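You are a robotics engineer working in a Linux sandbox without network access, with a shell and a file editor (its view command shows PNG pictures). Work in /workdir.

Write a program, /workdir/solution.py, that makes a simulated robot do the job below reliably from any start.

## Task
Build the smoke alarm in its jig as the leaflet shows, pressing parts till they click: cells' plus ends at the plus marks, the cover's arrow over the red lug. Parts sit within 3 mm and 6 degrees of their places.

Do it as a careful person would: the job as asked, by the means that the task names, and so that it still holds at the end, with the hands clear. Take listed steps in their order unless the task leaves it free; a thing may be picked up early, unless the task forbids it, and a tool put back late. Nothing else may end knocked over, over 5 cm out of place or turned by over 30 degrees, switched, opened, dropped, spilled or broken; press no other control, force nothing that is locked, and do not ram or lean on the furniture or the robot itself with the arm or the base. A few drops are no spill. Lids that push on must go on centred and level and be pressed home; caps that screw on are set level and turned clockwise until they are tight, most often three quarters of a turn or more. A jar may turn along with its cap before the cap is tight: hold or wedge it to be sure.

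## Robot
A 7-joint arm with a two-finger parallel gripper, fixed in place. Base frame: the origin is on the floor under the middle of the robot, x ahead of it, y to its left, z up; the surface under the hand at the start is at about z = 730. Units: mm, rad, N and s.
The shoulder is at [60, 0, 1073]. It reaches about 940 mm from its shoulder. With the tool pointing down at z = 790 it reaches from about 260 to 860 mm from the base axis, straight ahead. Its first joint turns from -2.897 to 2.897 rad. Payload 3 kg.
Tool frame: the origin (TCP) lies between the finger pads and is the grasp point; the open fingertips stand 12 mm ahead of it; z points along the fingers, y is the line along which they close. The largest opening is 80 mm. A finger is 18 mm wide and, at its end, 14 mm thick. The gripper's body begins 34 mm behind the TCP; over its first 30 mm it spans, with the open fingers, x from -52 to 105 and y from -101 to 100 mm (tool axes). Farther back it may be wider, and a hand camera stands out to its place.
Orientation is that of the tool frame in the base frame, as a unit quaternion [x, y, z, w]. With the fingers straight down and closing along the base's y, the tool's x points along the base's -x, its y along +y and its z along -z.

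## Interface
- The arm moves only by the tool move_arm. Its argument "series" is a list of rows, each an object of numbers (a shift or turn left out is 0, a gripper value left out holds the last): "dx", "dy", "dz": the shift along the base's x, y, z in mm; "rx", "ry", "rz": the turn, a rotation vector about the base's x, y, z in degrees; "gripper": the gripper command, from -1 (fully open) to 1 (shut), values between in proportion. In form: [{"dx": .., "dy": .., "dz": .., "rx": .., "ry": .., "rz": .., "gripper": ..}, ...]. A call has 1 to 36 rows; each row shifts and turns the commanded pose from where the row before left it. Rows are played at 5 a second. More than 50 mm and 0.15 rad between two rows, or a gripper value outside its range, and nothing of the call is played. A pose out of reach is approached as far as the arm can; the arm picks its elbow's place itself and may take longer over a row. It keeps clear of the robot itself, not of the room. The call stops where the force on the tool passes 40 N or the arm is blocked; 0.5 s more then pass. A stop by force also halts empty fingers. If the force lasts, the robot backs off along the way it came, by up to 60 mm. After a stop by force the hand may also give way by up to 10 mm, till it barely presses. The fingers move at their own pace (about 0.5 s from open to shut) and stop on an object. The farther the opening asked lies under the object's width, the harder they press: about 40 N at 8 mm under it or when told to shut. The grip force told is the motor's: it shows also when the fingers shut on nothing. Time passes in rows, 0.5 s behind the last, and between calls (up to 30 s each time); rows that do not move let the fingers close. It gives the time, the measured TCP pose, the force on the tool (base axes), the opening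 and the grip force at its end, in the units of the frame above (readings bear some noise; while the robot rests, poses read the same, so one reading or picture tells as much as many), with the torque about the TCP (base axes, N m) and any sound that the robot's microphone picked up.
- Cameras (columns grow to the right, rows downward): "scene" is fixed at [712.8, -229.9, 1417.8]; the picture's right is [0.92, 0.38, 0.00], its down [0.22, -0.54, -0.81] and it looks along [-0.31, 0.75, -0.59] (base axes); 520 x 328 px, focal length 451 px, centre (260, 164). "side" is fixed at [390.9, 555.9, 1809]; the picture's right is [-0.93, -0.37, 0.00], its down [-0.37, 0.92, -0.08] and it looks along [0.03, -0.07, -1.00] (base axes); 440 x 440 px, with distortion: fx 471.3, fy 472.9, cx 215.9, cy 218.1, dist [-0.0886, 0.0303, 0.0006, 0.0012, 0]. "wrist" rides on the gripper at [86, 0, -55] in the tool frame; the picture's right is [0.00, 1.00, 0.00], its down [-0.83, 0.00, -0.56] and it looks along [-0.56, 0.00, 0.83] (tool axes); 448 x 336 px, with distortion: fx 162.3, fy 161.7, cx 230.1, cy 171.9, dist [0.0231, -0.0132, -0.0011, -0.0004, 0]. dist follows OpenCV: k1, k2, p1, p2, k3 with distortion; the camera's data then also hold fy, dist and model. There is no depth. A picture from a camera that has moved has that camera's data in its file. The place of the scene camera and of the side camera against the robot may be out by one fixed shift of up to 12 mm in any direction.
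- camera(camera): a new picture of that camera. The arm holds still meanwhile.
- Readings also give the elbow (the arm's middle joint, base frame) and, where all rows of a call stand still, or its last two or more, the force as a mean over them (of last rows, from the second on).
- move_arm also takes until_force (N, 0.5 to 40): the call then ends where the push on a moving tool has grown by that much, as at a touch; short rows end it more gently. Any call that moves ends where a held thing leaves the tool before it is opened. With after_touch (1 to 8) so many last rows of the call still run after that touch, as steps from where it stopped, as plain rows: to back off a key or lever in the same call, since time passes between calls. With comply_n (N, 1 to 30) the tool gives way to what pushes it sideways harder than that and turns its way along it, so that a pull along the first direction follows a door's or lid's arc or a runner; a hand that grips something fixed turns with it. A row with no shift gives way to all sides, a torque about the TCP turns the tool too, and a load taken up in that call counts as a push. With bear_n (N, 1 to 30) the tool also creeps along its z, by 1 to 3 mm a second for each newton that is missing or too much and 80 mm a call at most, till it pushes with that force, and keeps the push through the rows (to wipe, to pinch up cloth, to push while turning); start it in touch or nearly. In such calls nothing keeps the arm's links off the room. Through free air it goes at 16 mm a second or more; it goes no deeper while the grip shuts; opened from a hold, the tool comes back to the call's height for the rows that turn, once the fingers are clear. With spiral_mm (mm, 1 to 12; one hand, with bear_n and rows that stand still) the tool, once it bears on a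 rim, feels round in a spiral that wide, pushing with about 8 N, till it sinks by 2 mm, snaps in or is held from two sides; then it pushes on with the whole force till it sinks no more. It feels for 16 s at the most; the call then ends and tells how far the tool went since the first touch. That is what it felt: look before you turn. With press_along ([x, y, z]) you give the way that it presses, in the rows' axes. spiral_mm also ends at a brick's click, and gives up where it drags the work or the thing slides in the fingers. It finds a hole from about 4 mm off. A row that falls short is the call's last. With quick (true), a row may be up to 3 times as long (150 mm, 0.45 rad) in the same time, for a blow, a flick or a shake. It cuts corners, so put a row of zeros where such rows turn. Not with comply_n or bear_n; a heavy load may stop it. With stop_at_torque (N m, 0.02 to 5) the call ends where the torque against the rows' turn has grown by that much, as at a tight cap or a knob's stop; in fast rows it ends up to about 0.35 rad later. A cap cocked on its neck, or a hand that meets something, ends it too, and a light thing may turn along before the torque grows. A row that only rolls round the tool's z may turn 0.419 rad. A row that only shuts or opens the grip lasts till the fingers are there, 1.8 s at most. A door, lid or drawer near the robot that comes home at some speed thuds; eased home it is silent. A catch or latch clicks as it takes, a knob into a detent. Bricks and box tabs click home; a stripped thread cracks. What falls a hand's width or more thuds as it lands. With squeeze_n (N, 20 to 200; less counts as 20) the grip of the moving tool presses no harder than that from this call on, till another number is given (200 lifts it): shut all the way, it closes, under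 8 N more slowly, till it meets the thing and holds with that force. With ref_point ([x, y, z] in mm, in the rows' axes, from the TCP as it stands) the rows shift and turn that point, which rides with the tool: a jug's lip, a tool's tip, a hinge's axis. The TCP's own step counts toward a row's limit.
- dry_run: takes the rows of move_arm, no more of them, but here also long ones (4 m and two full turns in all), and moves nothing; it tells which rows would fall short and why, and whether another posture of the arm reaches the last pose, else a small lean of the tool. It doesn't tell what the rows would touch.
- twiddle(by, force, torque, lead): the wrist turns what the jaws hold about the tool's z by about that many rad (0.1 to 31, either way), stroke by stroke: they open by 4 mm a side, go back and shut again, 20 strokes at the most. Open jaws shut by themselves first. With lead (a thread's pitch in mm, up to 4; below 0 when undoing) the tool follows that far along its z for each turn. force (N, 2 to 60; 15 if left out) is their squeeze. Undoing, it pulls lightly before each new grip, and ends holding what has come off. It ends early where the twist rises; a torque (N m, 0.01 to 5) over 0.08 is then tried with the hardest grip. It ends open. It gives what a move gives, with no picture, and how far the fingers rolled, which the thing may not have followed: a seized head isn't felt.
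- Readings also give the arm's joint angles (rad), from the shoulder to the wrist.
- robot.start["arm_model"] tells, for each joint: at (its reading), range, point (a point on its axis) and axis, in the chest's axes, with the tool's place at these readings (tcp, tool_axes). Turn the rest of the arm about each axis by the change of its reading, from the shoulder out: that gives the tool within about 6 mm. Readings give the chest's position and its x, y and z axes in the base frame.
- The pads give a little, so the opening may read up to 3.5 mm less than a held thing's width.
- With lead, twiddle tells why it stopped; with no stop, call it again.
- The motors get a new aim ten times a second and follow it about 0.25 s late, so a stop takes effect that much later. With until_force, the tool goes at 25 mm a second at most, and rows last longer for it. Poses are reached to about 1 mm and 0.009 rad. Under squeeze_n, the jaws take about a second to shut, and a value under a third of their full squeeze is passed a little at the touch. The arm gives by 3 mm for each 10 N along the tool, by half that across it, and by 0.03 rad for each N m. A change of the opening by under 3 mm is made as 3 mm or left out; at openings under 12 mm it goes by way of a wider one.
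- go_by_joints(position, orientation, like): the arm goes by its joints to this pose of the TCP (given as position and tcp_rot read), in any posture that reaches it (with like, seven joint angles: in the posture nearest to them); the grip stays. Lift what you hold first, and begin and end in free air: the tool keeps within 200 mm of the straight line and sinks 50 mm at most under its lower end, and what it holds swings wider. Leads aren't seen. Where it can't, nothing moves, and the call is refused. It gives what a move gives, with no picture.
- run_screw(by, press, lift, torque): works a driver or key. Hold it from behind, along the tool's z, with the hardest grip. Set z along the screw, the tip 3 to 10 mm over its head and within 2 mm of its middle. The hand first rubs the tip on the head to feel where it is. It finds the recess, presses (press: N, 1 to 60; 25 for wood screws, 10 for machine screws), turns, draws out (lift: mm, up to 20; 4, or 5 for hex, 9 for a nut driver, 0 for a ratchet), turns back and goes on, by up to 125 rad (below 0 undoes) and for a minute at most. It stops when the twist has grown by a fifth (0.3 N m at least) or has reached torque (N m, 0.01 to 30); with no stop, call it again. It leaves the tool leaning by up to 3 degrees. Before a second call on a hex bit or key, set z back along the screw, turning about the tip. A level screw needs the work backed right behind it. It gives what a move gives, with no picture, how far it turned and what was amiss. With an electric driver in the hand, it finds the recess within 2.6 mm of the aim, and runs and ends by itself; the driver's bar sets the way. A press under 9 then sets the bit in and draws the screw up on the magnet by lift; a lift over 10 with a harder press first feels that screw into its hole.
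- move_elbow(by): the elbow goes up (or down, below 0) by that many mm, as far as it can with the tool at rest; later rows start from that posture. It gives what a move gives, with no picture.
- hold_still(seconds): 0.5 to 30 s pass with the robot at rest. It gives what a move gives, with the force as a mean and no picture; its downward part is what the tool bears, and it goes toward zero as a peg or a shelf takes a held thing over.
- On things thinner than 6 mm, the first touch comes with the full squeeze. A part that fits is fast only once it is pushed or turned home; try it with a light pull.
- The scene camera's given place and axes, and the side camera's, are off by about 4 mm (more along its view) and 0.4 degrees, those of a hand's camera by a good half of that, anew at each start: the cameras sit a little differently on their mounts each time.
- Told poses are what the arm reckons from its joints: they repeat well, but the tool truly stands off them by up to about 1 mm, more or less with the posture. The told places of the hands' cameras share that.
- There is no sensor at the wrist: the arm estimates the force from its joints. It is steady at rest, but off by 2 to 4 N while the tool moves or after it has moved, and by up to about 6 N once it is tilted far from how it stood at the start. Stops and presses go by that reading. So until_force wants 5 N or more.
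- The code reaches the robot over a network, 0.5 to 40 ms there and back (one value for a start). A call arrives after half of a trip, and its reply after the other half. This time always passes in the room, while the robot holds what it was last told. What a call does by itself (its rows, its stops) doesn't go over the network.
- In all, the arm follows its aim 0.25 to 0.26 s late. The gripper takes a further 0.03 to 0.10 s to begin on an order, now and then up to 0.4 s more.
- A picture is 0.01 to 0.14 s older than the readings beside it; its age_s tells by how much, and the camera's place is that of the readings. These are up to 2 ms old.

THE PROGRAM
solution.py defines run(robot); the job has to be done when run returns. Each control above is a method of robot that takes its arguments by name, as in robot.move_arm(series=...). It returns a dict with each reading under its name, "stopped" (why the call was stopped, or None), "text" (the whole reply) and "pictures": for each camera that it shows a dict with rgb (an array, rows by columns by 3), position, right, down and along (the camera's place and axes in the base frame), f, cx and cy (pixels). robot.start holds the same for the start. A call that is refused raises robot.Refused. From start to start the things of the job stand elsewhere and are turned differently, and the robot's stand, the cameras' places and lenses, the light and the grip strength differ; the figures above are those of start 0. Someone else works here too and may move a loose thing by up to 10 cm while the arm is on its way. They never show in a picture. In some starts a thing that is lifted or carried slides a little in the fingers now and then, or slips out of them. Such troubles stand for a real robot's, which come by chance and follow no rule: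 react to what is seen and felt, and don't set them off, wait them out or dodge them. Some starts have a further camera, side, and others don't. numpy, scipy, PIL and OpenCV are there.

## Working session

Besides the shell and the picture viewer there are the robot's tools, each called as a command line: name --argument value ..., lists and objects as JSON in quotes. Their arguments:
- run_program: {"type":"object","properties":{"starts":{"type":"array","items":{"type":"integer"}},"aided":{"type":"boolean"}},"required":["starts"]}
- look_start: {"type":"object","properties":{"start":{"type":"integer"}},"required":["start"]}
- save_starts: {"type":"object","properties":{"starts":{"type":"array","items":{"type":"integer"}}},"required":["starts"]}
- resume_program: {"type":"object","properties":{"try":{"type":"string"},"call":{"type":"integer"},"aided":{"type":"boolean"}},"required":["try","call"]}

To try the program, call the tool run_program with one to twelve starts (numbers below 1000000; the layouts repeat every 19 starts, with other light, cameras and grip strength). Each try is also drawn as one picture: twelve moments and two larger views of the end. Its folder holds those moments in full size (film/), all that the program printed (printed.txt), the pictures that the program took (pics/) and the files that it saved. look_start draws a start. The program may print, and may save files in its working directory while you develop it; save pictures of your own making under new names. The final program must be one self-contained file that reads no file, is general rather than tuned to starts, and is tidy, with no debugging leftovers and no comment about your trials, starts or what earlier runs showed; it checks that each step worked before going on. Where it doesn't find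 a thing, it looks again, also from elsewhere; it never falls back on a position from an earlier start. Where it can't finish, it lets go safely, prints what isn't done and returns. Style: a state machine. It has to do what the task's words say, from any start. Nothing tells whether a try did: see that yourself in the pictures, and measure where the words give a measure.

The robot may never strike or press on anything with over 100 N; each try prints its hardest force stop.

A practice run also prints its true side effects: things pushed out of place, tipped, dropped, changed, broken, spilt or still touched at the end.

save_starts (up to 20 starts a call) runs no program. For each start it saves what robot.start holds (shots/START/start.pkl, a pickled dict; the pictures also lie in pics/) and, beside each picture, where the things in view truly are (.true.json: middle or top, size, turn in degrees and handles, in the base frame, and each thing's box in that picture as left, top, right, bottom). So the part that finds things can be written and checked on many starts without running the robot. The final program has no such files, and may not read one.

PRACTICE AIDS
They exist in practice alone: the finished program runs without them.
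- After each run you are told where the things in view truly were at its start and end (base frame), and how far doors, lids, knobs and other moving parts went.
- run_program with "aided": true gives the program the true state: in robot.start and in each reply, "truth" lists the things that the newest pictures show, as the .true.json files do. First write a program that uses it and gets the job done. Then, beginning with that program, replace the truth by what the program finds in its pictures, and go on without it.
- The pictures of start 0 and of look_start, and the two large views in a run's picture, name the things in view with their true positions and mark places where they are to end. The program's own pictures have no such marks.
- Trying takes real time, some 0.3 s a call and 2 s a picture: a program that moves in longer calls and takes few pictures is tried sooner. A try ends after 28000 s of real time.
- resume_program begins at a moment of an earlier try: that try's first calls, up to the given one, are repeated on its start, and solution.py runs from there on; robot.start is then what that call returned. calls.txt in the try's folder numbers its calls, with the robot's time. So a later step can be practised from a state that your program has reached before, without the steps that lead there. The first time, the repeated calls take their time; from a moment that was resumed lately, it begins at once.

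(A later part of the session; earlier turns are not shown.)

View /workdir/tmp/0_scene.png

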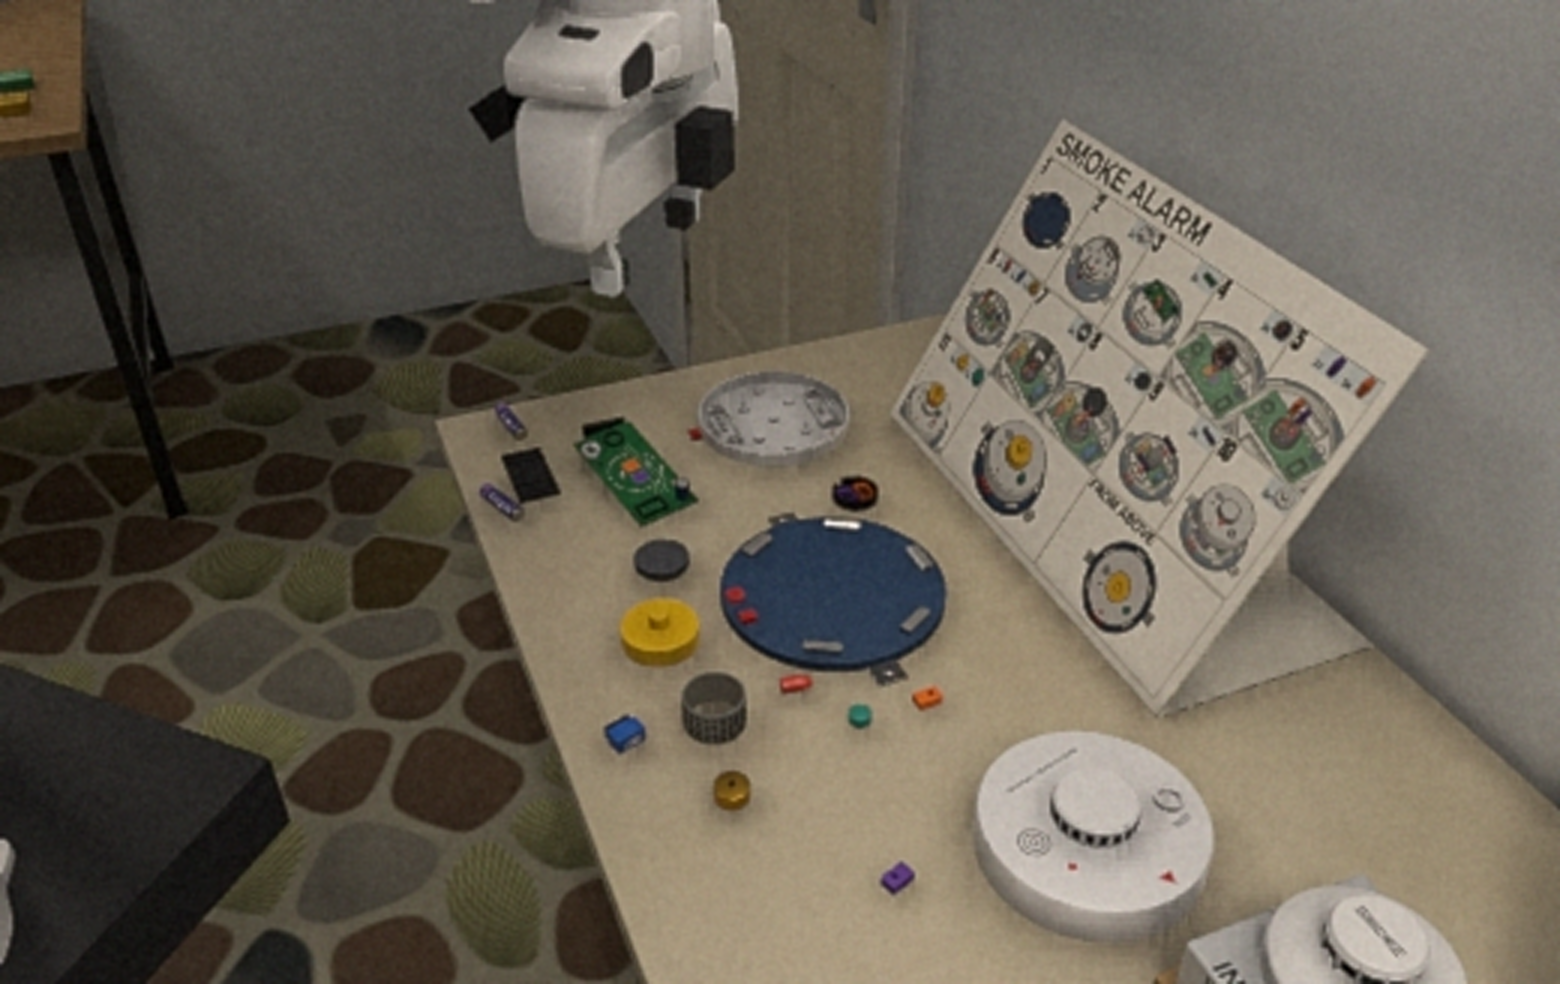

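View /workdir/tmp/0_side.png

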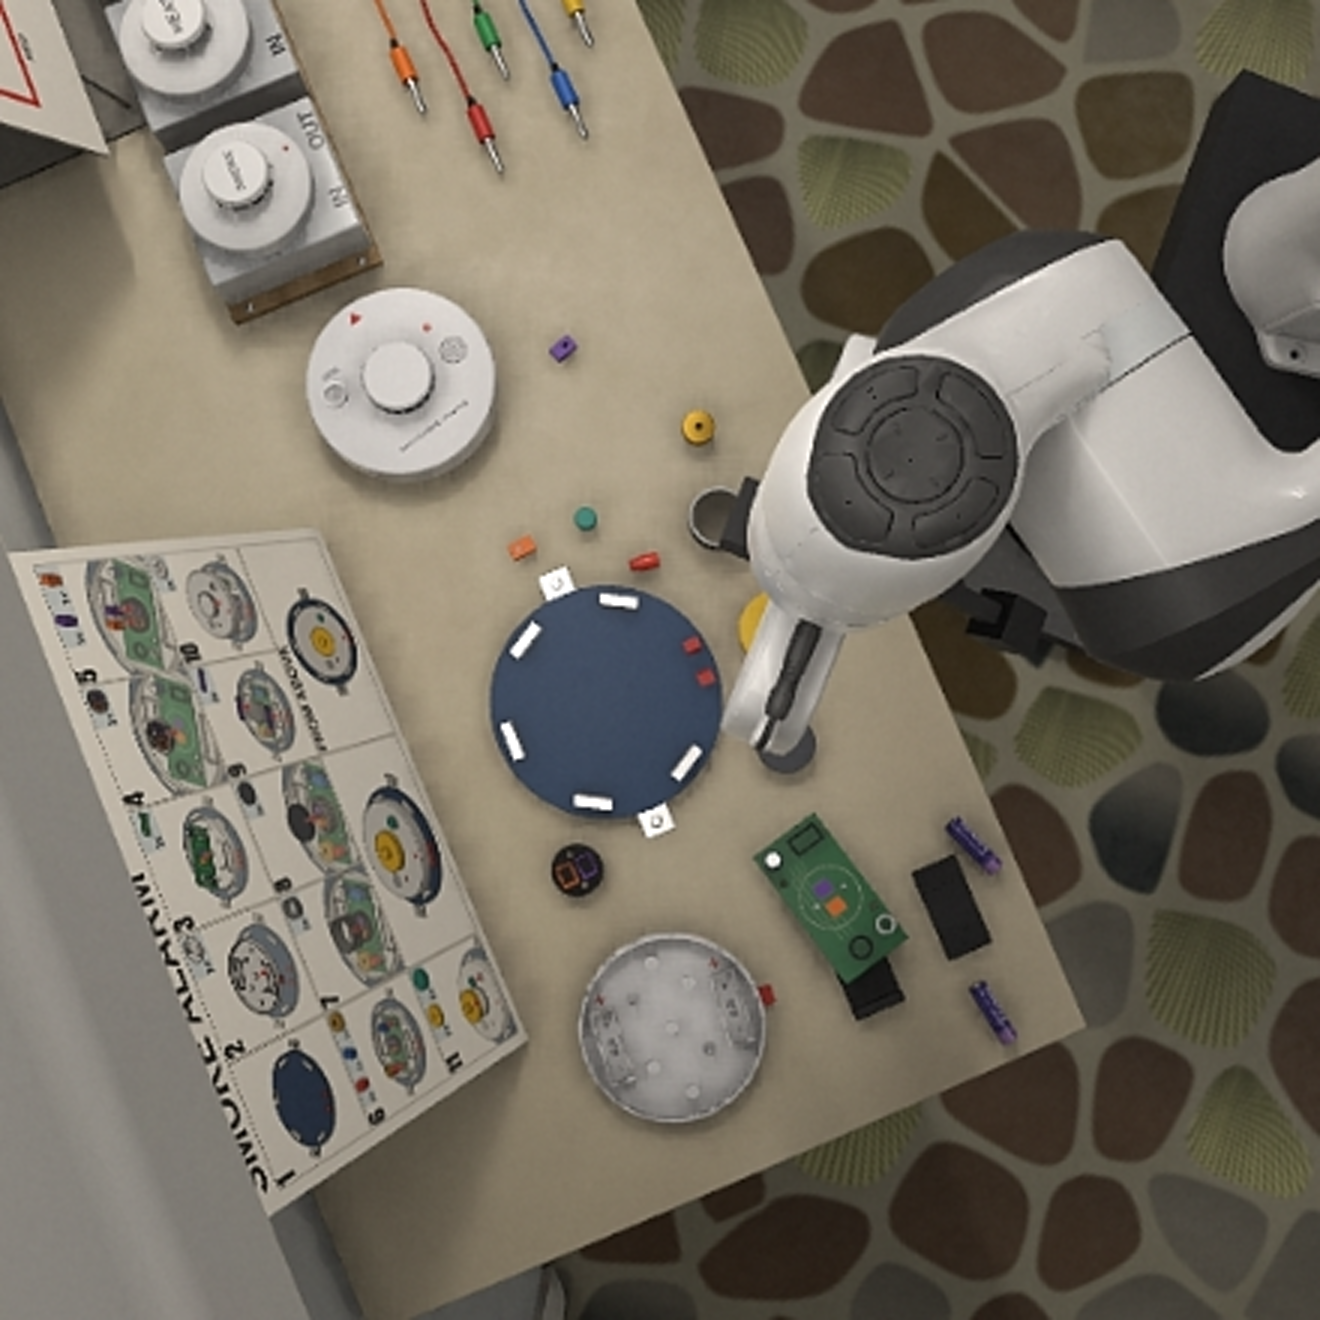

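View /workdir/tmp/all.png

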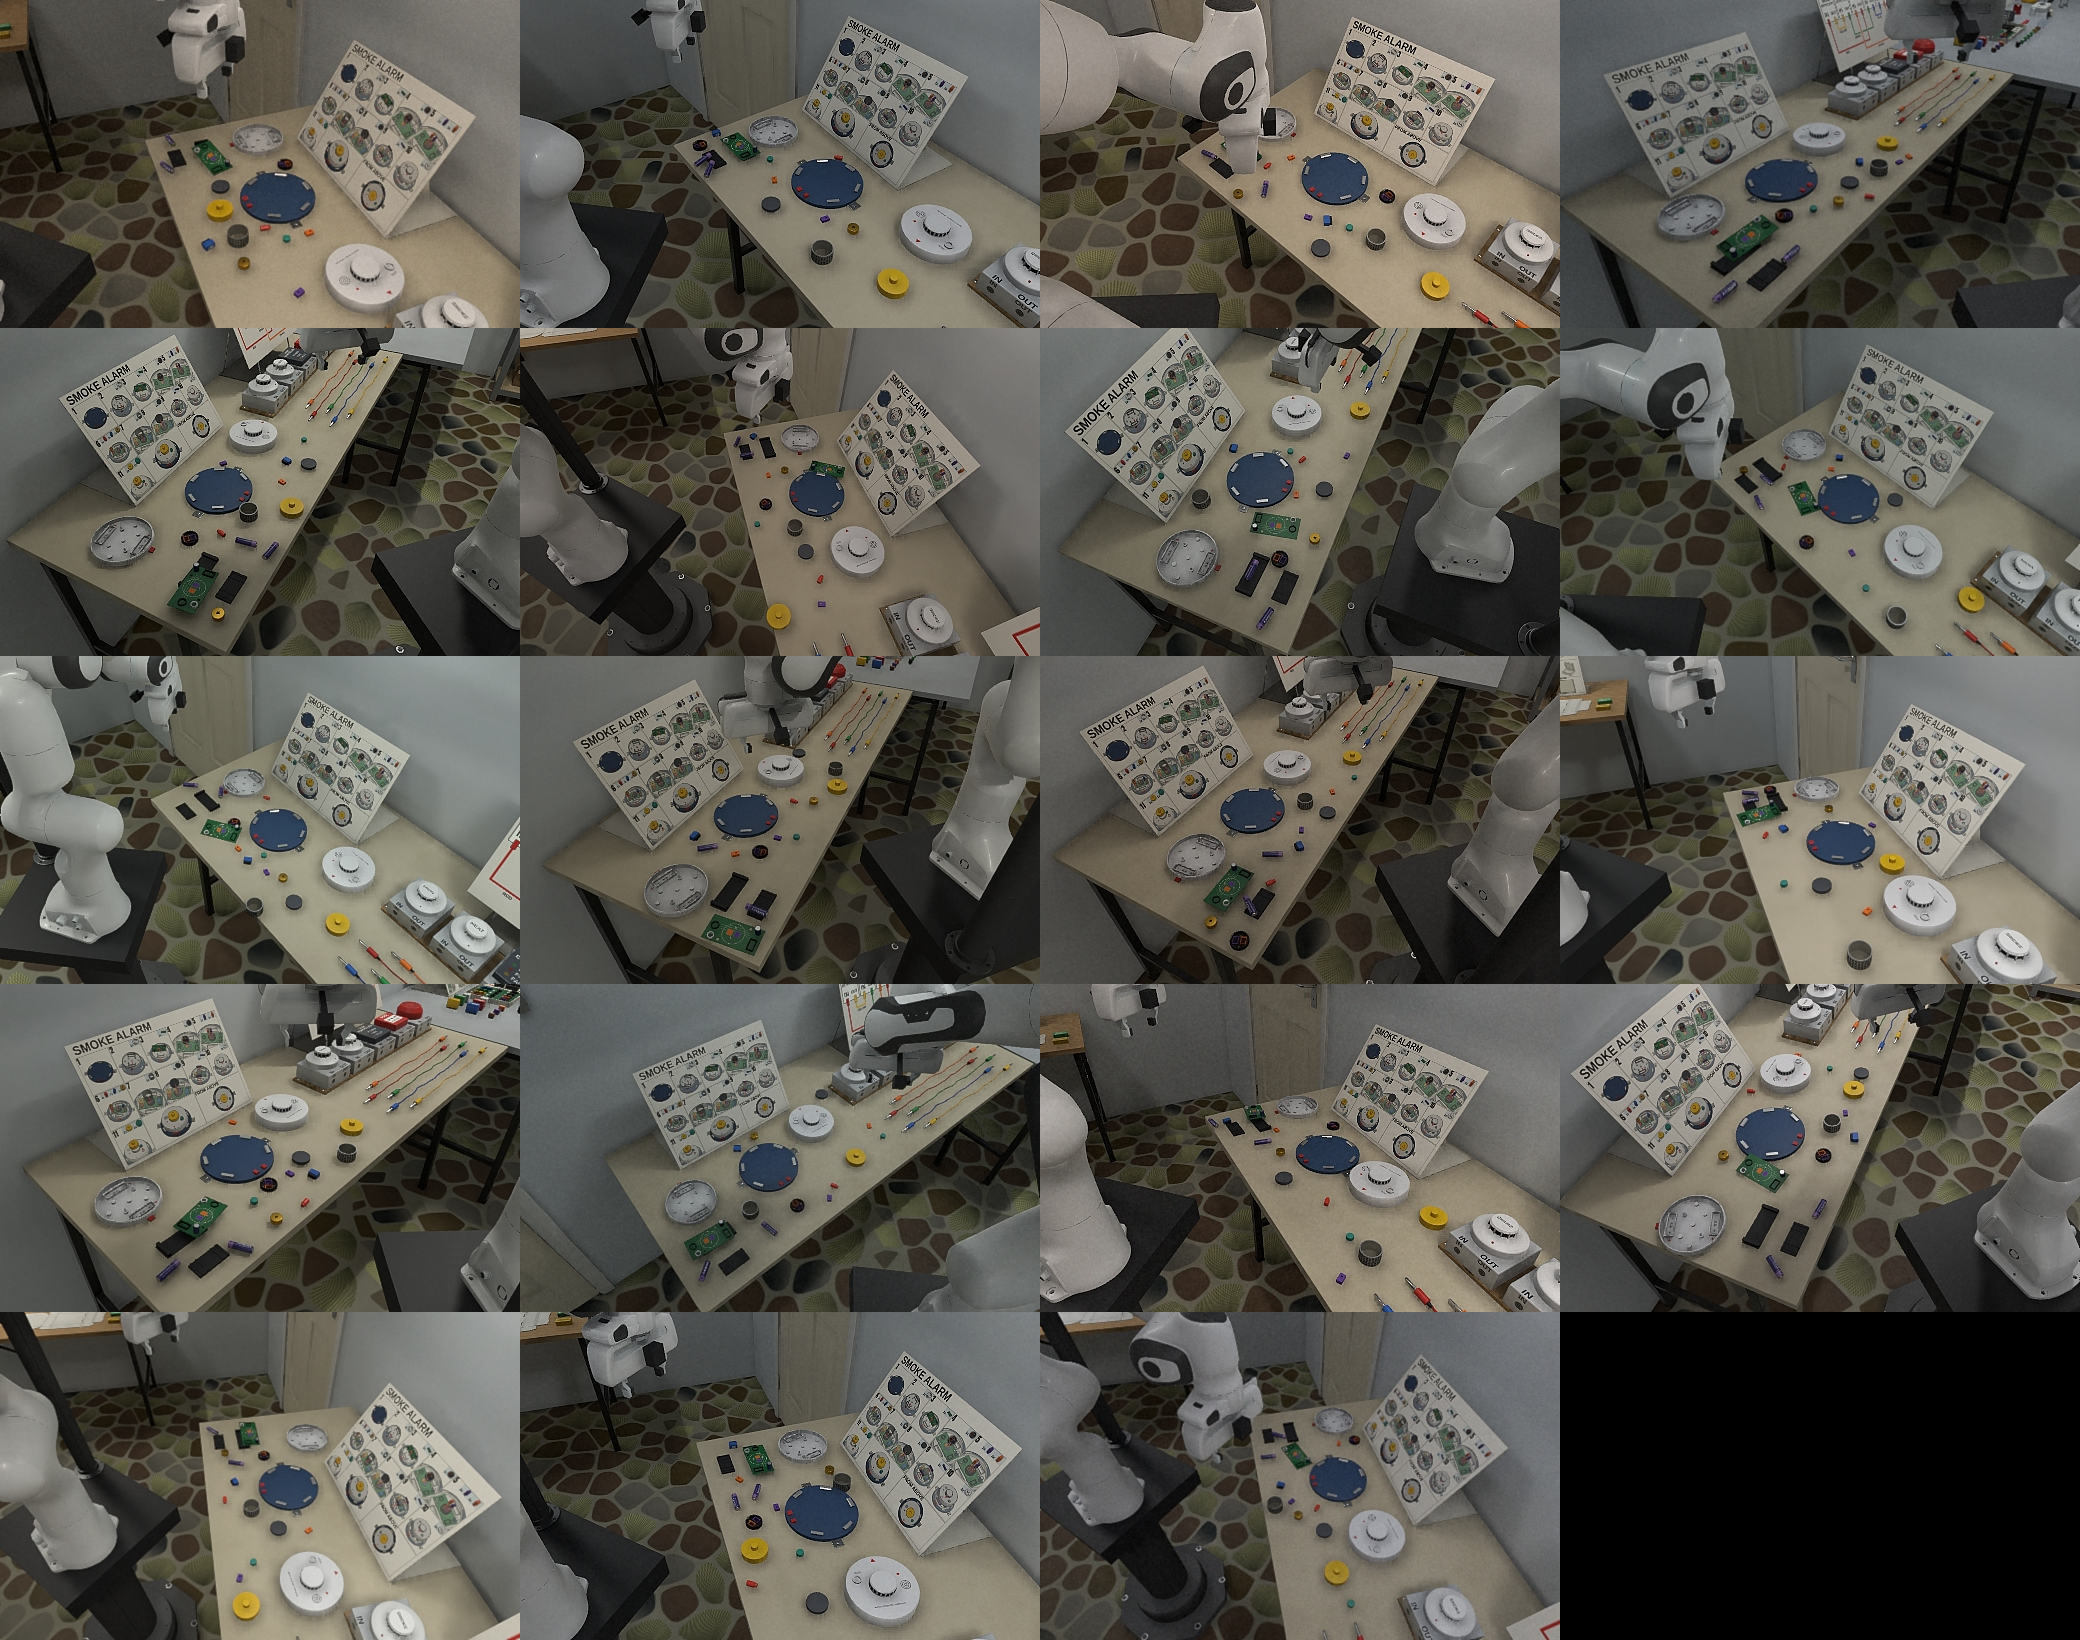

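```bash
cd /workdir; cat > tmp/truth.py <<'E'
import json,glob,collections,pickle
T={}
for n in range(19):
    th=[]
    for f in glob.glob(f'shots/{n}/pics/*.true.json'):
        for t in json.load(open(f))['things']:
            if not any(u['name']==t['name'] and u['centre']==t['centre'] for u in th): th.append(t)
    T[n]=th
names=sorted({t['name'] for n in T for t in T[n]})
for nm in names:
    print(nm)
    for n in T:
        for t in T[n]:
            if t['name']==nm: print('  ',n,[int(x) for x in t['centre']],[int(x) for x in t['size']],int(t['yaw']),t['tilt'],[int(x) for x in t['foot_top_z']],{k:v for k,v in t.items() if k not in('name','centre','size','yaw','tilt','foot_top_z','box')} or '')
for n in range(19):
    d=pickle.load(open(f'shots/{n}/start.pkl','rb'))
    print(n,d['position'],d['tcp_rot'],list(d['pictures']),d['pictures']['wrist']['f'],d['pictures']['wrist']['rgb'].shape, d['chest position'])
E
python3 tmp/truth.py
```

```text
alarm cover
   0 [682, 364, 752] [147, 147, 44] 59 0 [730, 773] 
   1 [757, 254, 752] [147, 147, 44] -43 0 [730, 773] 
   2 [668, 380, 752] [147, 147, 44] -40 0 [730, 773] 
   3 [724, 378, 752] [147, 147, 44] -70 0 [730, 773] 
   4 [677, 340, 752] [147, 147, 44] 43 0 [730, 773] 
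   5 [667, 359, 752] [147, 147, 44] -128 0 [730, 773] 
   6 [539, -232, 752] [147, 147, 44] 33 0 [730, 773] 
   7 [675, 356, 752] [147, 147, 44] -54 0 [730, 773] 
   8 [689, 216, 752] [147, 147, 44] -45 0 [730, 773] 
   9 [539, 302, 752] [147, 147, 44] 135 0 [730, 773] 
   10 [594, 320, 752] [147, 147, 44] -47 0 [730, 773] 
   11 [710, 351, 752] [147, 147, 44] -43 0 [730, 773] 
   12 [595, 377, 752] [147, 147, 44] 135 0 [730, 773] 
   13 [629, 345, 752] [147, 147, 44] 131 0 [730, 773] 
   14 [561, 397, 752] [147, 147, 44] -30 0 [730, 773] 
   15 [711, 277, 752] [147, 147, 44] -44 0 [730, 773] 
   16 [576, 225, 752] [147, 147, 44] 139 0 [730, 773] 
   17 [601, 346, 752] [147, 147, 44] -144 0 [730, 773] 
   18 [733, 295, 752] [147, 147, 44] -43 0 [730, 773] 
alarm shell
   0 [305, 734, 738] [140, 150, 16] -50 0 [730, 746] 
   1 [343, 582, 738] [140, 150, 16] -132 0 [730, 746] 
   2 [284, 741, 738] [140, 150, 16] 54 0 [730, 746] 
   3 [433, 691, 738] [140, 150, 16] -47 0 [730, 746] 
   4 [373, 741, 738] [140, 150, 16] -38 0 [730, 746] 
   5 [320, 691, 738] [140, 150, 16] 27 0 [730, 746] 
   6 [590, 278, 738] [140, 150, 16] -85 0 [730, 746] 
   7 [375, 735, 738] [140, 150, 16] -45 0 [730, 746] 
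   8 [341, 554, 738] [140, 150, 16] -47 0 [730, 746] 
   9 [178, 675, 738] [140, 150, 16] 119 0 [730, 746] 
   10 [315, 628, 738] [140, 150, 16] -132 0 [730, 746] 
   11 [310, 713, 738] [140, 150, 16] -42 0 [730, 746] 
   12 [265, 719, 738] [140, 150, 16] -42 0 [730, 746] 
   13 [303, 657, 738] [140, 150, 16] 132 0 [730, 746] 
   14 [246, 726, 738] [140, 150, 16] -48 0 [730, 746] 
   15 [332, 630, 738] [140, 150, 16] 160 0 [730, 746] 
   16 [308, 691, 738] [140, 150, 16] -138 0 [730, 746] 
   17 [260, 707, 738] [140, 150, 16] -120 0 [730, 746] 
   18 [404, 656, 738] [140, 150, 16] -46 0 [730, 746] 
black sensor chamber
   0 [418, 656, 735] [40, 40, 10] -132 0 [730, 740] 
   1 [161, 485, 735] [40, 40, 10] -134 0 [730, 740] 
   2 [573, 463, 735] [40, 40, 10] -144 0 [730, 740] 
   3 [412, 499, 735] [40, 40, 10] -96 0 [730, 740] 
   4 [336, 599, 735] [40, 40, 10] -89 0 [730, 740] 
   5 [361, 377, 735] [40, 40, 10] -24 0 [730, 740] 
   6 [399, 199, 735] [40, 40, 10] 179 0 [730, 740] 
   7 [403, 380, 735] [40, 40, 10] -135 0 [730, 740] 
   8 [343, 363, 735] [40, 40, 10] -93 0 [730, 741] 
   9 [225, 464, 735] [40, 40, 10] 59 0 [730, 740] 
   10 [69, 564, 735] [40, 40, 10] 71 0 [730, 740] 
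   11 [181, 654, 735] [40, 40, 10] -41 0 [730, 740] 
   12 [313, 423, 735] [40, 40, 10] 1 0 [730, 740] 
   13 [321, 364, 735] [40, 40, 10] -135 0 [730, 740] 
   14 [392, 645, 735] [40, 40, 10] 124 0 [730, 740] 
   15 [397, 293, 735] [40, 40, 10] -174 0 [730, 740] 
   16 [240, 532, 735] [40, 40, 10] -48 0 [730, 740] 
   17 [283, 392, 735] [40, 40, 10] 76 0 [730, 740] 
   18 [516, 608, 735] [40, 40, 10] -124 0 [730, 740] 
blue plug
   4 [687, 66, 737] [14, 14, 68] 45 90 [729, 745] 
   10 [652, 31, 737] [14, 14, 68] 45 90 [729, 745] 
   13 [652, 31, 737] [14, 14, 68] 45 90 [729, 745] 
   15 [723, -40, 737] [14, 14, 68] 45 90 [729, 745] 
blue radio module
   0 [368, 332, 736] [13, 23, 20] 152 90 [730, 743] 
   1 [188, 548, 736] [13, 23, 20] 124 90 [730, 743] 
   2 [415, 394, 736] [13, 23, 20] -1 90 [730, 743] 
   3 [600, 291, 736] [13, 23, 20] 79 90 [730, 743] 
   4 [538, 285, 736] [13, 23, 20] 117 90 [730, 743] 
   5 [161, 621, 736] [13, 23, 20] 167 90 [730, 743] 
   6 [655, -54, 736] [13, 23, 20] 13 90 [730, 743] 
   7 [491, 685, 736] [13, 23, 20] -96 90 [730, 743] 
   8 [406, 217, 736] [13, 23, 20] -92 90 [730, 743] 
   9 [332, 606, 736] [13, 23, 20] -134 90 [730, 743] 
   10 [277, 377, 736] [13, 23, 20] 93 90 [730, 743] 
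   11 [321, 484, 736] [13, 23, 20] 58 90 [730, 743] 
   12 [343, 320, 736] [13, 23, 20] 140 90 [730, 743] 
   13 [502, 564, 736] [13, 23, 20] 6 90 [730, 743] 
   14 [69, 569, 736] [13, 23, 20] -40 90 [730, 743] 
   15 [421, 198, 736] [13, 23, 20] 69 90 [730, 743] 
   16 [233, 383, 736] [13, 23, 20] -118 90 [730, 743] 
   17 [85, 620, 736] [13, 23, 20] 128 90 [730, 743] 
   18 [419, 306, 736] [13, 23, 20] -75 90 [730, 743] 
brass horn
   0 [459, 310, 738] [25, 25, 16] 171 0 [730, 746] 
   1 [585, 240, 738] [25, 25, 16] 58 0 [730, 746] 
   2 [194, 481, 738] [25, 25, 16] 92 0 [730, 746] 
   3 [441, 375, 738] [25, 25, 16] 24 0 [730, 746] 
   4 [122, 583, 738] [25, 25, 16] 166 0 [730, 746] 
   5 [346, 527, 738] [25, 25, 16] 25 0 [730, 746] 
   6 [343, 122, 738] [25, 25, 16] -16 0 [730, 746] 
   7 [202, 623, 739] [25, 25, 16] -145 7 [729, 748] 
   8 [512, 165, 738] [25, 25, 16] 16 0 [730, 746] 
   9 [364, 263, 738] [25, 25, 16] -167 0 [730, 746] 
   10 [124, 614, 738] [25, 25, 16] -94 0 [730, 746] 
   11 [395, 620, 738] [25, 25, 16] -159 0 [730, 746] 
   12 [205, 411, 738] [25, 25, 16] -60 0 [730, 746] 
   13 [556, 520, 738] [25, 25, 16] -153 0 [730, 746] 
   14 [286, 456, 738] [25, 25, 16] 139 0 [730, 746] 
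   15 [486, 519, 738] [25, 25, 16] 51 0 [730, 746] 
   16 [131, 467, 738] [25, 25, 16] 10 0 [730, 746] 
   17 [372, 640, 738] [25, 25, 16] 81 0 [730, 746] 
   18 [524, 241, 738] [25, 25, 16] -140 0 [730, 746] 
green circuit board
   0 [236, 602, 751] [116, 58, 19] -32 11 [730, 772] 
   1 [272, 491, 750] [116, 58, 19] -45 0 [741, 760] 
   2 [192, 634, 750] [116, 58, 19] -49 0 [741, 760] 
   3 [346, 576, 751] [116, 58, 19] 126 8 [733, 769] 
   4 [195, 614, 751] [116, 58, 19] -38 8 [733, 769] 
   5 [467, 608, 745] [116, 58, 19] -167 11 [730, 759] 
   6 [446, 120, 739] [116, 58, 19] 12 0 [730, 749] 
   7 [388, 530, 739] [116, 58, 19] -66 0 [730, 749] 
   8 [309, 324, 745] [116, 58, 19] -13 11 [730, 760] 
   9 [26, 581, 739] [116, 58, 19] -130 0 [730, 749] 
   10 [202, 562, 750] [116, 58, 19] -45 0 [741, 760] 
   11 [226, 513, 747] [116, 58, 19] 50 8 [730, 764] 
   12 [218, 563, 748] [116, 58, 19] 151 8 [730, 767] 
   13 [192, 578, 750] [116, 58, 19] -50 0 [741, 760] 
   14 [128, 647, 748] [116, 58, 19] -58 8 [730, 767] 
   15 [403, 447, 745] [116, 58, 19] -145 7 [730, 759] 
   16 [137, 595, 748] [116, 58, 19] -46 8 [730, 765] 
   17 [183, 591, 750] [116, 58, 19] -45 0 [741, 760] 
   18 [386, 444, 739] [116, 58, 19] -28 0 [730, 749] 
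grey chamber lid
   0 [307, 509, 736] [44, 44, 12] 129 0 [730, 742] 
   1 [395, 288, 736] [44, 44, 12] -154 0 [730, 742] 
   2 [392, 317, 736] [44, 44, 12] 178 0 [730, 742] 
   3 [511, 335, 736] [44, 44, 12] 96 0 [730, 742] 
   4 [506, 230, 736] [44, 44, 12] -138 0 [730, 742] 
   5 [544, 290, 736] [44, 44, 12] -163 0 [730, 742] 
   6 [373, -21, 736] [44, 44, 12] 65 0 [730, 742] 
   7 [649, 526, 736] [44, 44, 12] -72 0 [730, 742] 
   8 [548, 91, 736] [44, 44, 12] 10 0 [730, 742] 
   9 [629, 205, 736] [44, 44, 12] -111 0 [730, 742] 
   10 [371, 268, 736] [44, 44, 12] 74 0 [730, 742] 
   11 [503, 324, 736] [44, 44, 12] 62 0 [730, 742] 
   12 [402, 342, 736] [44, 44, 12] -103 0 [730, 742] 
   13 [779, 316, 736] [44, 44, 12] 73 0 [730, 742] 
   14 [331, 353, 736] [44, 44, 12] 83 0 [730, 742] 
   15 [635, 71, 736] [44, 44, 12] 156 0 [730, 742] 
   16 [432, 314, 736] [44, 44, 12] -41 0 [730, 742] 
   17 [499, 263, 736] [44, 44, 12] -95 0 [730, 742] 
   18 [609, 239, 736] [44, 44, 12] -57 0 [730, 742] 
insect screen
   0 [418, 370, 743] [44, 44, 27] -153 0 [730, 757] 
   1 [525, 161, 743] [44, 44, 27] -118 0 [730, 757] 
   2 [522, 333, 743] [44, 44, 27] 157 0 [730, 757] 
   3 [555, 251, 743] [44, 44, 27] -116 0 [730, 757] 
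   4 [368, 447, 743] [44, 44, 27] 28 0 [730, 757] 
   5 [483, 342, 743] [44, 44, 27] 93 0 [730, 757] 
   6 [646, 130, 743] [44, 44, 27] -18 0 [730, 757] 
   7 [617, 181, 743] [44, 44, 27] 64 0 [730, 757] 
   8 [448, 58, 743] [44, 44, 27] 78 0 [730, 757] 
   9 [492, 135, 743] [44, 44, 27] -149 0 [730, 757] 
   10 [428, 314, 743] [44, 44, 27] -137 0 [730, 757] 
   11 [639, 182, 743] [44, 44, 27] -163 0 [730, 757] 
   12 [411, 232, 743] [44, 44, 27] 25 0 [730, 757] 
   13 [287, 488, 743] [44, 44, 27] -144 0 [730, 757] 
   14 [572, 174, 743] [44, 44, 27] -116 0 [730, 757] 
   15 [480, 233, 743] [44, 44, 27] -51 0 [730, 757] 
   16 [337, 325, 743] [44, 44, 27] 154 0 [730, 757] 
   17 [420, 605, 743] [44, 44, 27] -125 0 [730, 757] 
   18 [451, 234, 743] [44, 44, 27] -135 0 [730, 757] 
leaflet
   0 [621, 706, 863] [420, 193, 265] -45 0 [730, 995] 
   5 [657, 671, 863] [420, 193, 265] -45 0 [730, 995] 
   6 [789, 10, 863] [420, 193, 265] -90 0 [730, 995] 
   9 [528, 625, 863] [420, 193, 265] -47 0 [730, 995] 
orange emitter
   0 [549, 446, 734] [8, 12, 19] -132 90 [730, 738] 
   1 [387, 377, 734] [8, 12, 19] -72 90 [730, 738] 
   2 [332, 607, 734] [8, 12, 19] -154 90 [730, 738] 
   3 [611, 154, 734] [8, 12, 19] -164 90 [730, 738] 
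   4 [460, 327, 734] [8, 12, 19] 30 90 [730, 738] 
   5 [307, 485, 734] [8, 12, 19] -44 90 [730, 738] 
   6 [434, 20, 734] [8, 12, 19] 110 90 [730, 738] 
   7 [466, 641, 734] [8, 12, 19] 175 90 [730, 738] 
   8 [372, 262, 734] [8, 12, 19] -46 90 [730, 738] 
   9 [239, 524, 734] [8, 12, 19] 89 90 [730, 738] 
   10 [454, 224, 734] [8, 12, 19] -3 90 [730, 738] 
   11 [617, 296, 734] [8, 12, 19] -108 90 [730, 738] 
   12 [561, 510, 734] [8, 12, 19] 68 90 [730, 738] 
   13 [646, 156, 734] [8, 12, 19] 9 90 [730, 738] 
   14 [233, 570, 734] [8, 12, 19] -44 90 [730, 738] 
   15 [787, 211, 734] [8, 12, 19] 43 90 [730, 738] 
   16 [500, 355, 734] [8, 12, 19] -111 90 [730, 738] 
   17 [176, 504, 734] [8, 12, 19] -12 90 [730, 738] 
   18 [479, 566, 734] [8, 12, 19] 108 90 [730, 738] 
purple cell
   0 [88, 638, 737] [50, 14, 14] 143 0 [730, 744] 
   0 [147, 527, 737] [50, 14, 14] 156 0 [730, 744] 
   1 [191, 419, 741] [50, 14, 14] 53 10 [730, 753] 
   1 [218, 385, 741] [50, 14, 14] 87 24 [728, 754] 
   2 [106, 621, 740] [50, 14, 14] -37 7 [730, 750] 
   2 [261, 496, 737] [50, 14, 14] 82 0 [730, 744] 
   3 [217, 615, 737] [50, 14, 14] 136 0 [730, 744] 
   3 [289, 495, 740] [50, 14, 14] 143 7 [730, 750] 
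   4 [243, 434, 737] [50, 14, 14] -53 0 [730, 744] 
   4 [283, 478, 737] [50, 14, 14] -126 0 [730, 744] 
   5 [126, 567, 737] [50, 14, 14] 106 0 [730, 744] 
   5 [197, 524, 743] [50, 14, 14] 45 0 [736, 750] 
   6 [371, 336, 737] [50, 14, 14] 80 0 [730, 744] 
   6 [445, 250, 740] [50, 14, 14] -89 0 [733, 747] 
   7 [275, 589, 737] [50, 14, 14] 138 0 [730, 744] 
   7 [263, 504, 737] [50, 14, 14] -63 0 [730, 744] 
   8 [167, 524, 737] [50, 14, 14] 2 0 [730, 744] 
   8 [275, 500, 737] [50, 14, 14] 98 0 [730, 744] 
   9 [57, 523, 743] [50, 14, 14] 45 0 [736, 750] 
   9 [280, 583, 737] [50, 14, 14] -96 0 [730, 744] 
   10 [138, 528, 745] [50, 14, 14] 12 0 [738, 752] 
   10 [271, 445, 737] [50, 14, 14] -106 0 [730, 744] 
   11 [137, 609, 737] [50, 14, 14] 18 0 [730, 744] 
   11 [168, 562, 744] [50, 14, 14] -130 2 [736, 752] 
   12 [87, 612, 737] [50, 14, 14] -39 0 [730, 744] 
   12 [137, 483, 737] [50, 14, 14] 70 68 [728, 746] 
   13 [112, 571, 737] [50, 14, 14] 173 147 [727, 747] 
   13 [242, 431, 737] [50, 14, 14] 54 0 [730, 744] 
   14 [32, 548, 737] [50, 14, 14] 144 0 [730, 744] 
   14 [219, 493, 737] [50, 14, 14] 32 0 [730, 744] 
   15 [172, 494, 737] [50, 14, 14] -169 0 [730, 744] 
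   15 [260, 361, 737] [50, 14, 14] 131 0 [730, 744] 
   16 [20, 536, 737] [50, 14, 14] 174 0 [730, 744] 
   16 [189, 452, 737] [50, 14, 14] 24 0 [730, 744] 
   17 [240, 480, 737] [50, 14, 14] -73 0 [730, 744] 
   17 [211, 428, 737] [50, 14, 14] 132 0 [730, 744] 
   18 [287, 486, 740] [50, 14, 14] 16 9 [729, 751] 
   18 [315, 385, 737] [50, 14, 14] 41 0 [730, 744] 
purple receiver
   0 [580, 290, 734] [8, 12, 19] 63 90 [730, 738] 
   1 [522, 264, 734] [8, 12, 19] -147 90 [730, 738] 
   2 [368, 406, 734] [8, 12, 19] 158 90 [730, 738] 
   3 [588, 188, 734] [8, 12, 19] -65 90 [730, 738] 
   4 [586, 457, 734] [8, 12, 19] -78 90 [730, 738] 
   5 [643, 180, 734] [8, 12, 19] 29 90 [730, 738] 
   6 [356, -153, 734] [8, 12, 19] -97 90 [730, 738] 
   7 [521, 351, 734] [8, 12, 19] -64 90 [730, 738] 
   8 [464, 184, 734] [8, 12, 19] -59 90 [730, 738] 
   9 [259, 408, 734] [8, 12, 19] 53 90 [730, 738] 
   10 [332, 354, 734] [8, 12, 19] 161 90 [730, 738] 
   11 [532, 600, 734] [8, 12, 19] 160 90 [730, 738] 
   12 [350, 373, 734] [8, 12, 19] -135 90 [730, 738] 
   13 [355, 277, 734] [8, 12, 19] 1 90 [730, 738] 
   14 [528, 106, 734] [8, 12, 19] -106 90 [730, 738] 
   15 [509, 181, 734] [8, 12, 19] -19 90 [730, 738] 
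   16 [431, 144, 734] [8, 12, 19] -68 90 [730, 738] 
   17 [307, 459, 734] [8, 12, 19] 132 90 [730, 738] 
   18 [479, 275, 734] [8, 12, 19] -99 90 [730, 738] 
red light pipe
   0 [458, 421, 736] [12, 12, 22] -145 90 [730, 742] 
   1 [537, 489, 736] [12, 12, 22] -9 90 [730, 742] 
   2 [267, 578, 736] [12, 12, 22] -133 90 [730, 742] 
   3 [452, 300, 736] [12, 12, 22] 66 90 [730, 742] 
   4 [329, 526, 736] [12, 12, 22] -152 90 [730, 742] 
   5 [613, 238, 736] [12, 12, 22] -90 90 [730, 742] 
   6 [463, -90, 736] [12, 12, 22] -108 90 [730, 742] 
   7 [321, 644, 736] [12, 12, 22] -103 90 [730, 742] 
   8 [429, 492, 736] [12, 12, 22] -22 90 [730, 742] 
   9 [386, 315, 736] [12, 12, 22] 40 90 [730, 742] 
   10 [191, 470, 736] [12, 12, 22] 104 90 [730, 742] 
   11 [292, 437, 736] [12, 12, 22] 101 90 [730, 742] 
   12 [253, 349, 736] [12, 12, 22] -36 90 [730, 742] 
   13 [396, 264, 736] [12, 12, 22] 68 90 [730, 742] 
   14 [454, 303, 736] [12, 12, 22] -88 90 [730, 742] 
   15 [685, 390, 736] [12, 12, 22] 55 90 [730, 742] 
   16 [254, 312, 736] [12, 12, 22] 133 90 [730, 742] 
   17 [363, 243, 736] [12, 12, 22] -170 90 [730, 742] 
   18 [554, 292, 736] [12, 12, 22] 94 90 [730, 742] 
teal test button
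   0 [512, 407, 736] [17, 17, 13] 26 0 [730, 743] 
   1 [362, 452, 736] [17, 17, 13] 18 0 [730, 743] 
   2 [465, 370, 736] [17, 17, 13] 77 0 [730, 743] 
   3 [423, 434, 736] [17, 17, 13] -137 0 [730, 743] 
   4 [621, 196, 736] [17, 17, 13] 158 0 [730, 743] 
   5 [378, 300, 736] [17, 17, 13] 109 0 [730, 743] 
   6 [504, -105, 736] [17, 17, 13] -160 0 [730, 743] 
   7 [552, 253, 736] [17, 17, 13] -122 0 [730, 743] 
   8 [450, 242, 736] [17, 17, 13] -180 0 [730, 743] 
   9 [243, 362, 736] [17, 17, 13] -104 0 [730, 743] 
   10 [494, 139, 736] [17, 17, 13] -102 0 [730, 743] 
   11 [424, 295, 736] [17, 17, 13] 107 0 [730, 743] 
   12 [259, 456, 736] [17, 17, 13] -58 0 [730, 743] 
   13 [603, 115, 736] [17, 17, 13] 168 0 [730, 743] 
   14 [526, 210, 736] [17, 17, 13] -40 0 [730, 743] 
   15 [689, 148, 736] [17, 17, 13] 47 0 [730, 743] 
   16 [435, 195, 736] [17, 17, 13] 30 0 [730, 743] 
   17 [417, 358, 736] [17, 17, 13] -69 0 [730, 743] 
   18 [759, 102, 736] [17, 17, 13] -163 0 [730, 743] 
yellow dust cap
   0 [345, 431, 744] [59, 59, 28] -58 0 [730, 758] 
   1 [665, 112, 744] [59, 59, 28] 148 0 [730, 758] 
   2 [631, 215, 744] [59, 59, 28] 122 0 [730, 758] 
   3 [680, 194, 744] [59, 59, 28] -51 0 [730, 758] 
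   4 [355, 340, 744] [59, 59, 28] 145 0 [730, 758] 
   5 [564, 100, 744] [59, 59, 28] 84 0 [730, 758] 
   6 [376, -330, 744] [59, 59, 28] -172 0 [730, 758] 
   7 [798, 230, 744] [59, 59, 28] -70 0 [730, 758] 
   8 [661, 36, 744] [59, 59, 28] -81 0 [730, 758] 
   9 [407, 169, 744] [59, 59, 28] -43 0 [730, 758] 
   10 [588, 108, 744] [59, 59, 28] -83 0 [730, 758] 
   11 [625, 458, 744] [59, 59, 28] 170 0 [730, 758] 
   12 [525, 199, 744] [59, 59, 28] -94 0 [730, 758] 
   13 [505, 203, 744] [59, 59, 28] 138 0 [730, 758] 
   14 [692, 318, 744] [59, 59, 28] 54 0 [730, 758] 
   15 [579, 123, 744] [59, 59, 28] -41 0 [730, 758] 
   16 [485, 97, 744] [59, 59, 28] 57 0 [730, 758] 
   17 [326, 319, 744] [59, 59, 28] 56 0 [730, 758] 
   18 [695, 149, 744] [59, 59, 28] 156 0 [730, 758] 
0 [355.2, 432.3, 1059.1] [0.001, 1.0, -0.001, -0.001] ['scene', 'wrist', 'side'] 162.3 (336, 448, 3) [0.1, -0.0, 1073.0]
1 [165.0, 468.5, 1025.6] [0.0, 1.0, 0.0, 0.0] ['scene', 'wrist', 'side'] 162.3 (336, 448, 3) [0.1, 0.0, 1072.9]
2 [251.7, 364.4, 1024.6] [0.0, 1.0, 0.0, 0.0] ['scene', 'wrist', 'side'] 162.3 (336, 448, 3) [-0.1, -0.0, 1073.0]
3 [401.6, 209.0, 1077.7] [0.0, 1.0, 0.0, 0.0] ['scene', 'wrist', 'side'] 162.3 (336, 448, 3) [0.1, 0.0, 1073.1]
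4 [438.3, 208.0, 1064.5] [0.0, 1.0, -0.001, 0.0] ['scene', 'wrist', 'side'] 162.3 (336, 448, 3) [0.1, 0.0, 1072.8]
5 [338.9, 445.6, 1047.4] [0.001, 1.0, 0.0, -0.001] ['scene', 'wrist', 'side'] 162.3 (336, 448, 3) [0.1, -0.1, 1072.9]
6 [419.8, -101.4, 1034.1] [0.0, 1.0, 0.0, 0.0] ['scene', 'wrist', 'side'] 162.3 (336, 448, 3) [0.1, -0.1, 1073.1]
7 [241.5, 376.7, 1058.3] [0.001, 1.0, 0.0, 0.0] ['scene', 'wrist', 'side'] 162.3 (336, 448, 3) [0.0, -0.1, 1072.9]
8 [132.4, 529.4, 992.5] [0.001, 1.0, 0.0, 0.0] ['scene', 'wrist', 'side'] 162.3 (336, 448, 3) [0.1, -0.1, 1073.2]
9 [318.2, 408.9, 973.0] [0.0, 1.0, 0.0, 0.0] ['scene', 'wrist', 'side'] 162.3 (336, 448, 3) [0.1, -0.2, 1072.9]
10 [435.7, 213.0, 1020.9] [0.0, 1.0, 0.0, 0.0] ['scene', 'wrist', 'side'] 162.3 (336, 448, 3) [-0.1, 0.1, 1073.0]
11 [143.2, 425.4, 1040.1] [-0.001, 1.0, 0.001, 0.0] ['scene', 'wrist', 'side'] 162.3 (336, 448, 3) [-0.1, -0.0, 1073.0]
12 [351.0, 338.6, 1060.9] [0.0, 1.0, 0.0, 0.0] ['scene', 'wrist', 'side'] 162.3 (336, 448, 3) [0.1, 0.0, 1073.1]
13 [508.6, 169.9, 1040.2] [0.0, 1.0, 0.0, 0.0] ['scene', 'wrist', 'side'] 162.3 (336, 448, 3) [0.1, 0.0, 1073.0]
14 [-40.4, 408.4, 1069.0] [0.0, 1.0, -0.001, 0.0] ['scene', 'wrist', 'side'] 162.3 (336, 448, 3) [-0.1, 0.0, 1073.0]
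15 [474.6, 98.4, 1014.6] [0.001, 1.0, 0.0, 0.0] ['scene', 'wrist', 'side'] 162.3 (336, 448, 3) [0.0, -0.1, 1072.9]
16 [-63.6, 467.0, 1053.6] [0.0, 1.0, 0.0, 0.0] ['scene', 'wrist', 'side'] 162.3 (336, 448, 3) [0.1, -0.0, 1073.0]
17 [49.9, 383.0, 1052.8] [-0.001, 1.0, 0.0, 0.0] ['scene', 'wrist', 'side'] 162.3 (336, 448, 3) [0.0, -0.0, 1072.9]
18 [397.4, 174.1, 1001.6] [0.0, 1.0, 0.0, 0.0] ['scene', 'wrist', 'side'] 162.3 (336, 448, 3) [0.1, -0.0, 1073.3]
```

```bash
cd /workdir; cat > tmp/geo.py <<'E'
import numpy as np, cv2, json, pickle
def K(p): return np.array([[p['f'],0,p['cx']],[0,p.get('fy',p['f']),p['cy']],[0,0,1.]])
def Rm(p): return np.array([p['right'],p['down'],p['along']],float)
def rays(p,uv):
    uv=np.asarray(uv,float).reshape(-1,1,2)
    n=cv2.undistortPoints(uv,K(p),np.array(p.get('dist',[0,0,0,0,0]),float)).reshape(-1,2)
    return np.c_[n,np.ones(len(n))]@Rm(p)
def onz(p,uv,z):
    d=rays(p,uv); o=np.array(p['position'])
    return o+d*((z-o[2])/d[:,2])[:,None]
def proj(p,X):
    X=np.asarray(X,float); c=(X-np.array(p['position']))@Rm(p).T
    x=c[...,0]/c[...,2]; y=c[...,1]/c[...,2]
    k1,k2,p1,p2,k3=p.get('dist',[0]*5); r=x*x+y*y
    g=1+k1*r+k2*r*r
    u=x*g+2*p1*x*y+p2*(r+2*x*x); v=y*g+p1*(r+2*y*y)+2*p2*x*y
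    return np.stack([u*p['f']+p['cx'],v*p.get('fy',p['f'])+p['cy']],-1)
def load(f):
    p=json.load(open(f.replace('.png','.json'))); p['rgb']=cv2.imread(f)[...,::-1].copy(); return p
E
cd tmp; python3 -c "
from geo import *
p=load('../shots/0/pics/000_scene.png')
print(onz(p,np.array([[892,415],[1160,712]])/3,730)); print(onz(p,np.array([[1063,120],[1427,352]])/3,995))
"
```

```text
[[403.90840311 794.95275064 730.        ]
 [701.98270205 500.42765398 730.        ]]
[[509.97829571 895.3010147  995.        ]
 [806.0114794  594.35780551 995.        ]]
```

```bash
cd /workdir; cat > lib.py <<'E'
import numpy as np, math, json, pickle, time
from scipy.spatial.transform import Rotation as Rot
def Rdown(yaw_deg):
    """tool pointing down; yaw 0 = camera looks along +x"""
    return Rot.from_euler('z',yaw_deg,degrees=True)*Rot.from_quat([0,1,0,0])
class Arm:
    def __init__(s,robot):
        s.r=robot; s.last=robot.start; s.sync()
    def sync(s):
        s.p=np.array(s.last['position'],float); s.R=Rot.from_quat(s.last['tcp_rot'])
    def show(s,tag=''):
        l=s.last
        print(tag,'t',l['time'],'p',l['position'],'q',l['tcp_rot'],'F',l['ft_force'],'T',l['ft_torque'],'w',l['width'],l['finger_force'],'stop',l['stopped'], {k:v for k,v in l.items() if k not in('time','position','tcp_rot','ft_force','ft_torque','width','finger_force','stopped','text','pictures','truth','elbow','chest position','chest axes','arm_model')})
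    def go(s,p=None,R=None,grip=None,step=45,rstep=0.14,**kw):
        s.sync()
        p=s.p if p is None else np.array(p,float); R=s.R if R is None else R
        d=p-s.p; rv=(R*s.R.inv()).as_rotvec()
        n=max(1,math.ceil(np.linalg.norm(d)/step),math.ceil(np.linalg.norm(rv)/rstep))
        row=dict(zip(('dx','dy','dz','rx','ry','rz'),map(float,np.r_[d/n,np.degrees(rv)/n])))
        if grip is not None: row['gripper']=float(grip)
        while n>0:
            k=min(n,36); n-=k
            s.last=s.r.move_arm(series=[row]*k,**kw)
            if s.last['stopped']: break
        s.sync(); return s.last
    def pic(s,cam='wrist'):
        r=s.r.camera(camera=cam); return r
E
cat > solution.py <<'E'
import sys; sys.path.insert(0,'/workdir')
from lib import *
def run(robot):
    a=Arm(robot)
    print([k for k in dir(robot) if not k.startswith('_')])
    print(robot.start.get('truth'))
    b=np.array([692.,10,730]); up=np.array([143,0,265.]); up/=np.linalg.norm(up); n=np.array([-up[2],0,up[0]]); right=np.array([0,-1.,0])
    R=Rot.from_euler('y',-50,degrees=True)*Rdown(0)
    def campose(c): return c-R.apply([86,0,-55])
    a.go([450,0,1000],Rdown(0)); a.show(); print(a.last['text']); print(a.last['pictures'].keys())
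    R=Rot.from_euler('y',-35,degrees=True)*Rdown(0)
    a.go(campose(b+up*160+n*230),R); a.show(); r=a.pic(); print(r['text'])
    R=Rot.from_euler('y',-50,degrees=True)*Rdown(0)
    for v in (235,160,90):
        for u in (-168,-84,0,84,168)[::1 if v!=160 else -1]:
            a.go(campose(b+up*v+right*u+n*105),R); a.show(); a.pic()
E
```

```text
(no output)
```

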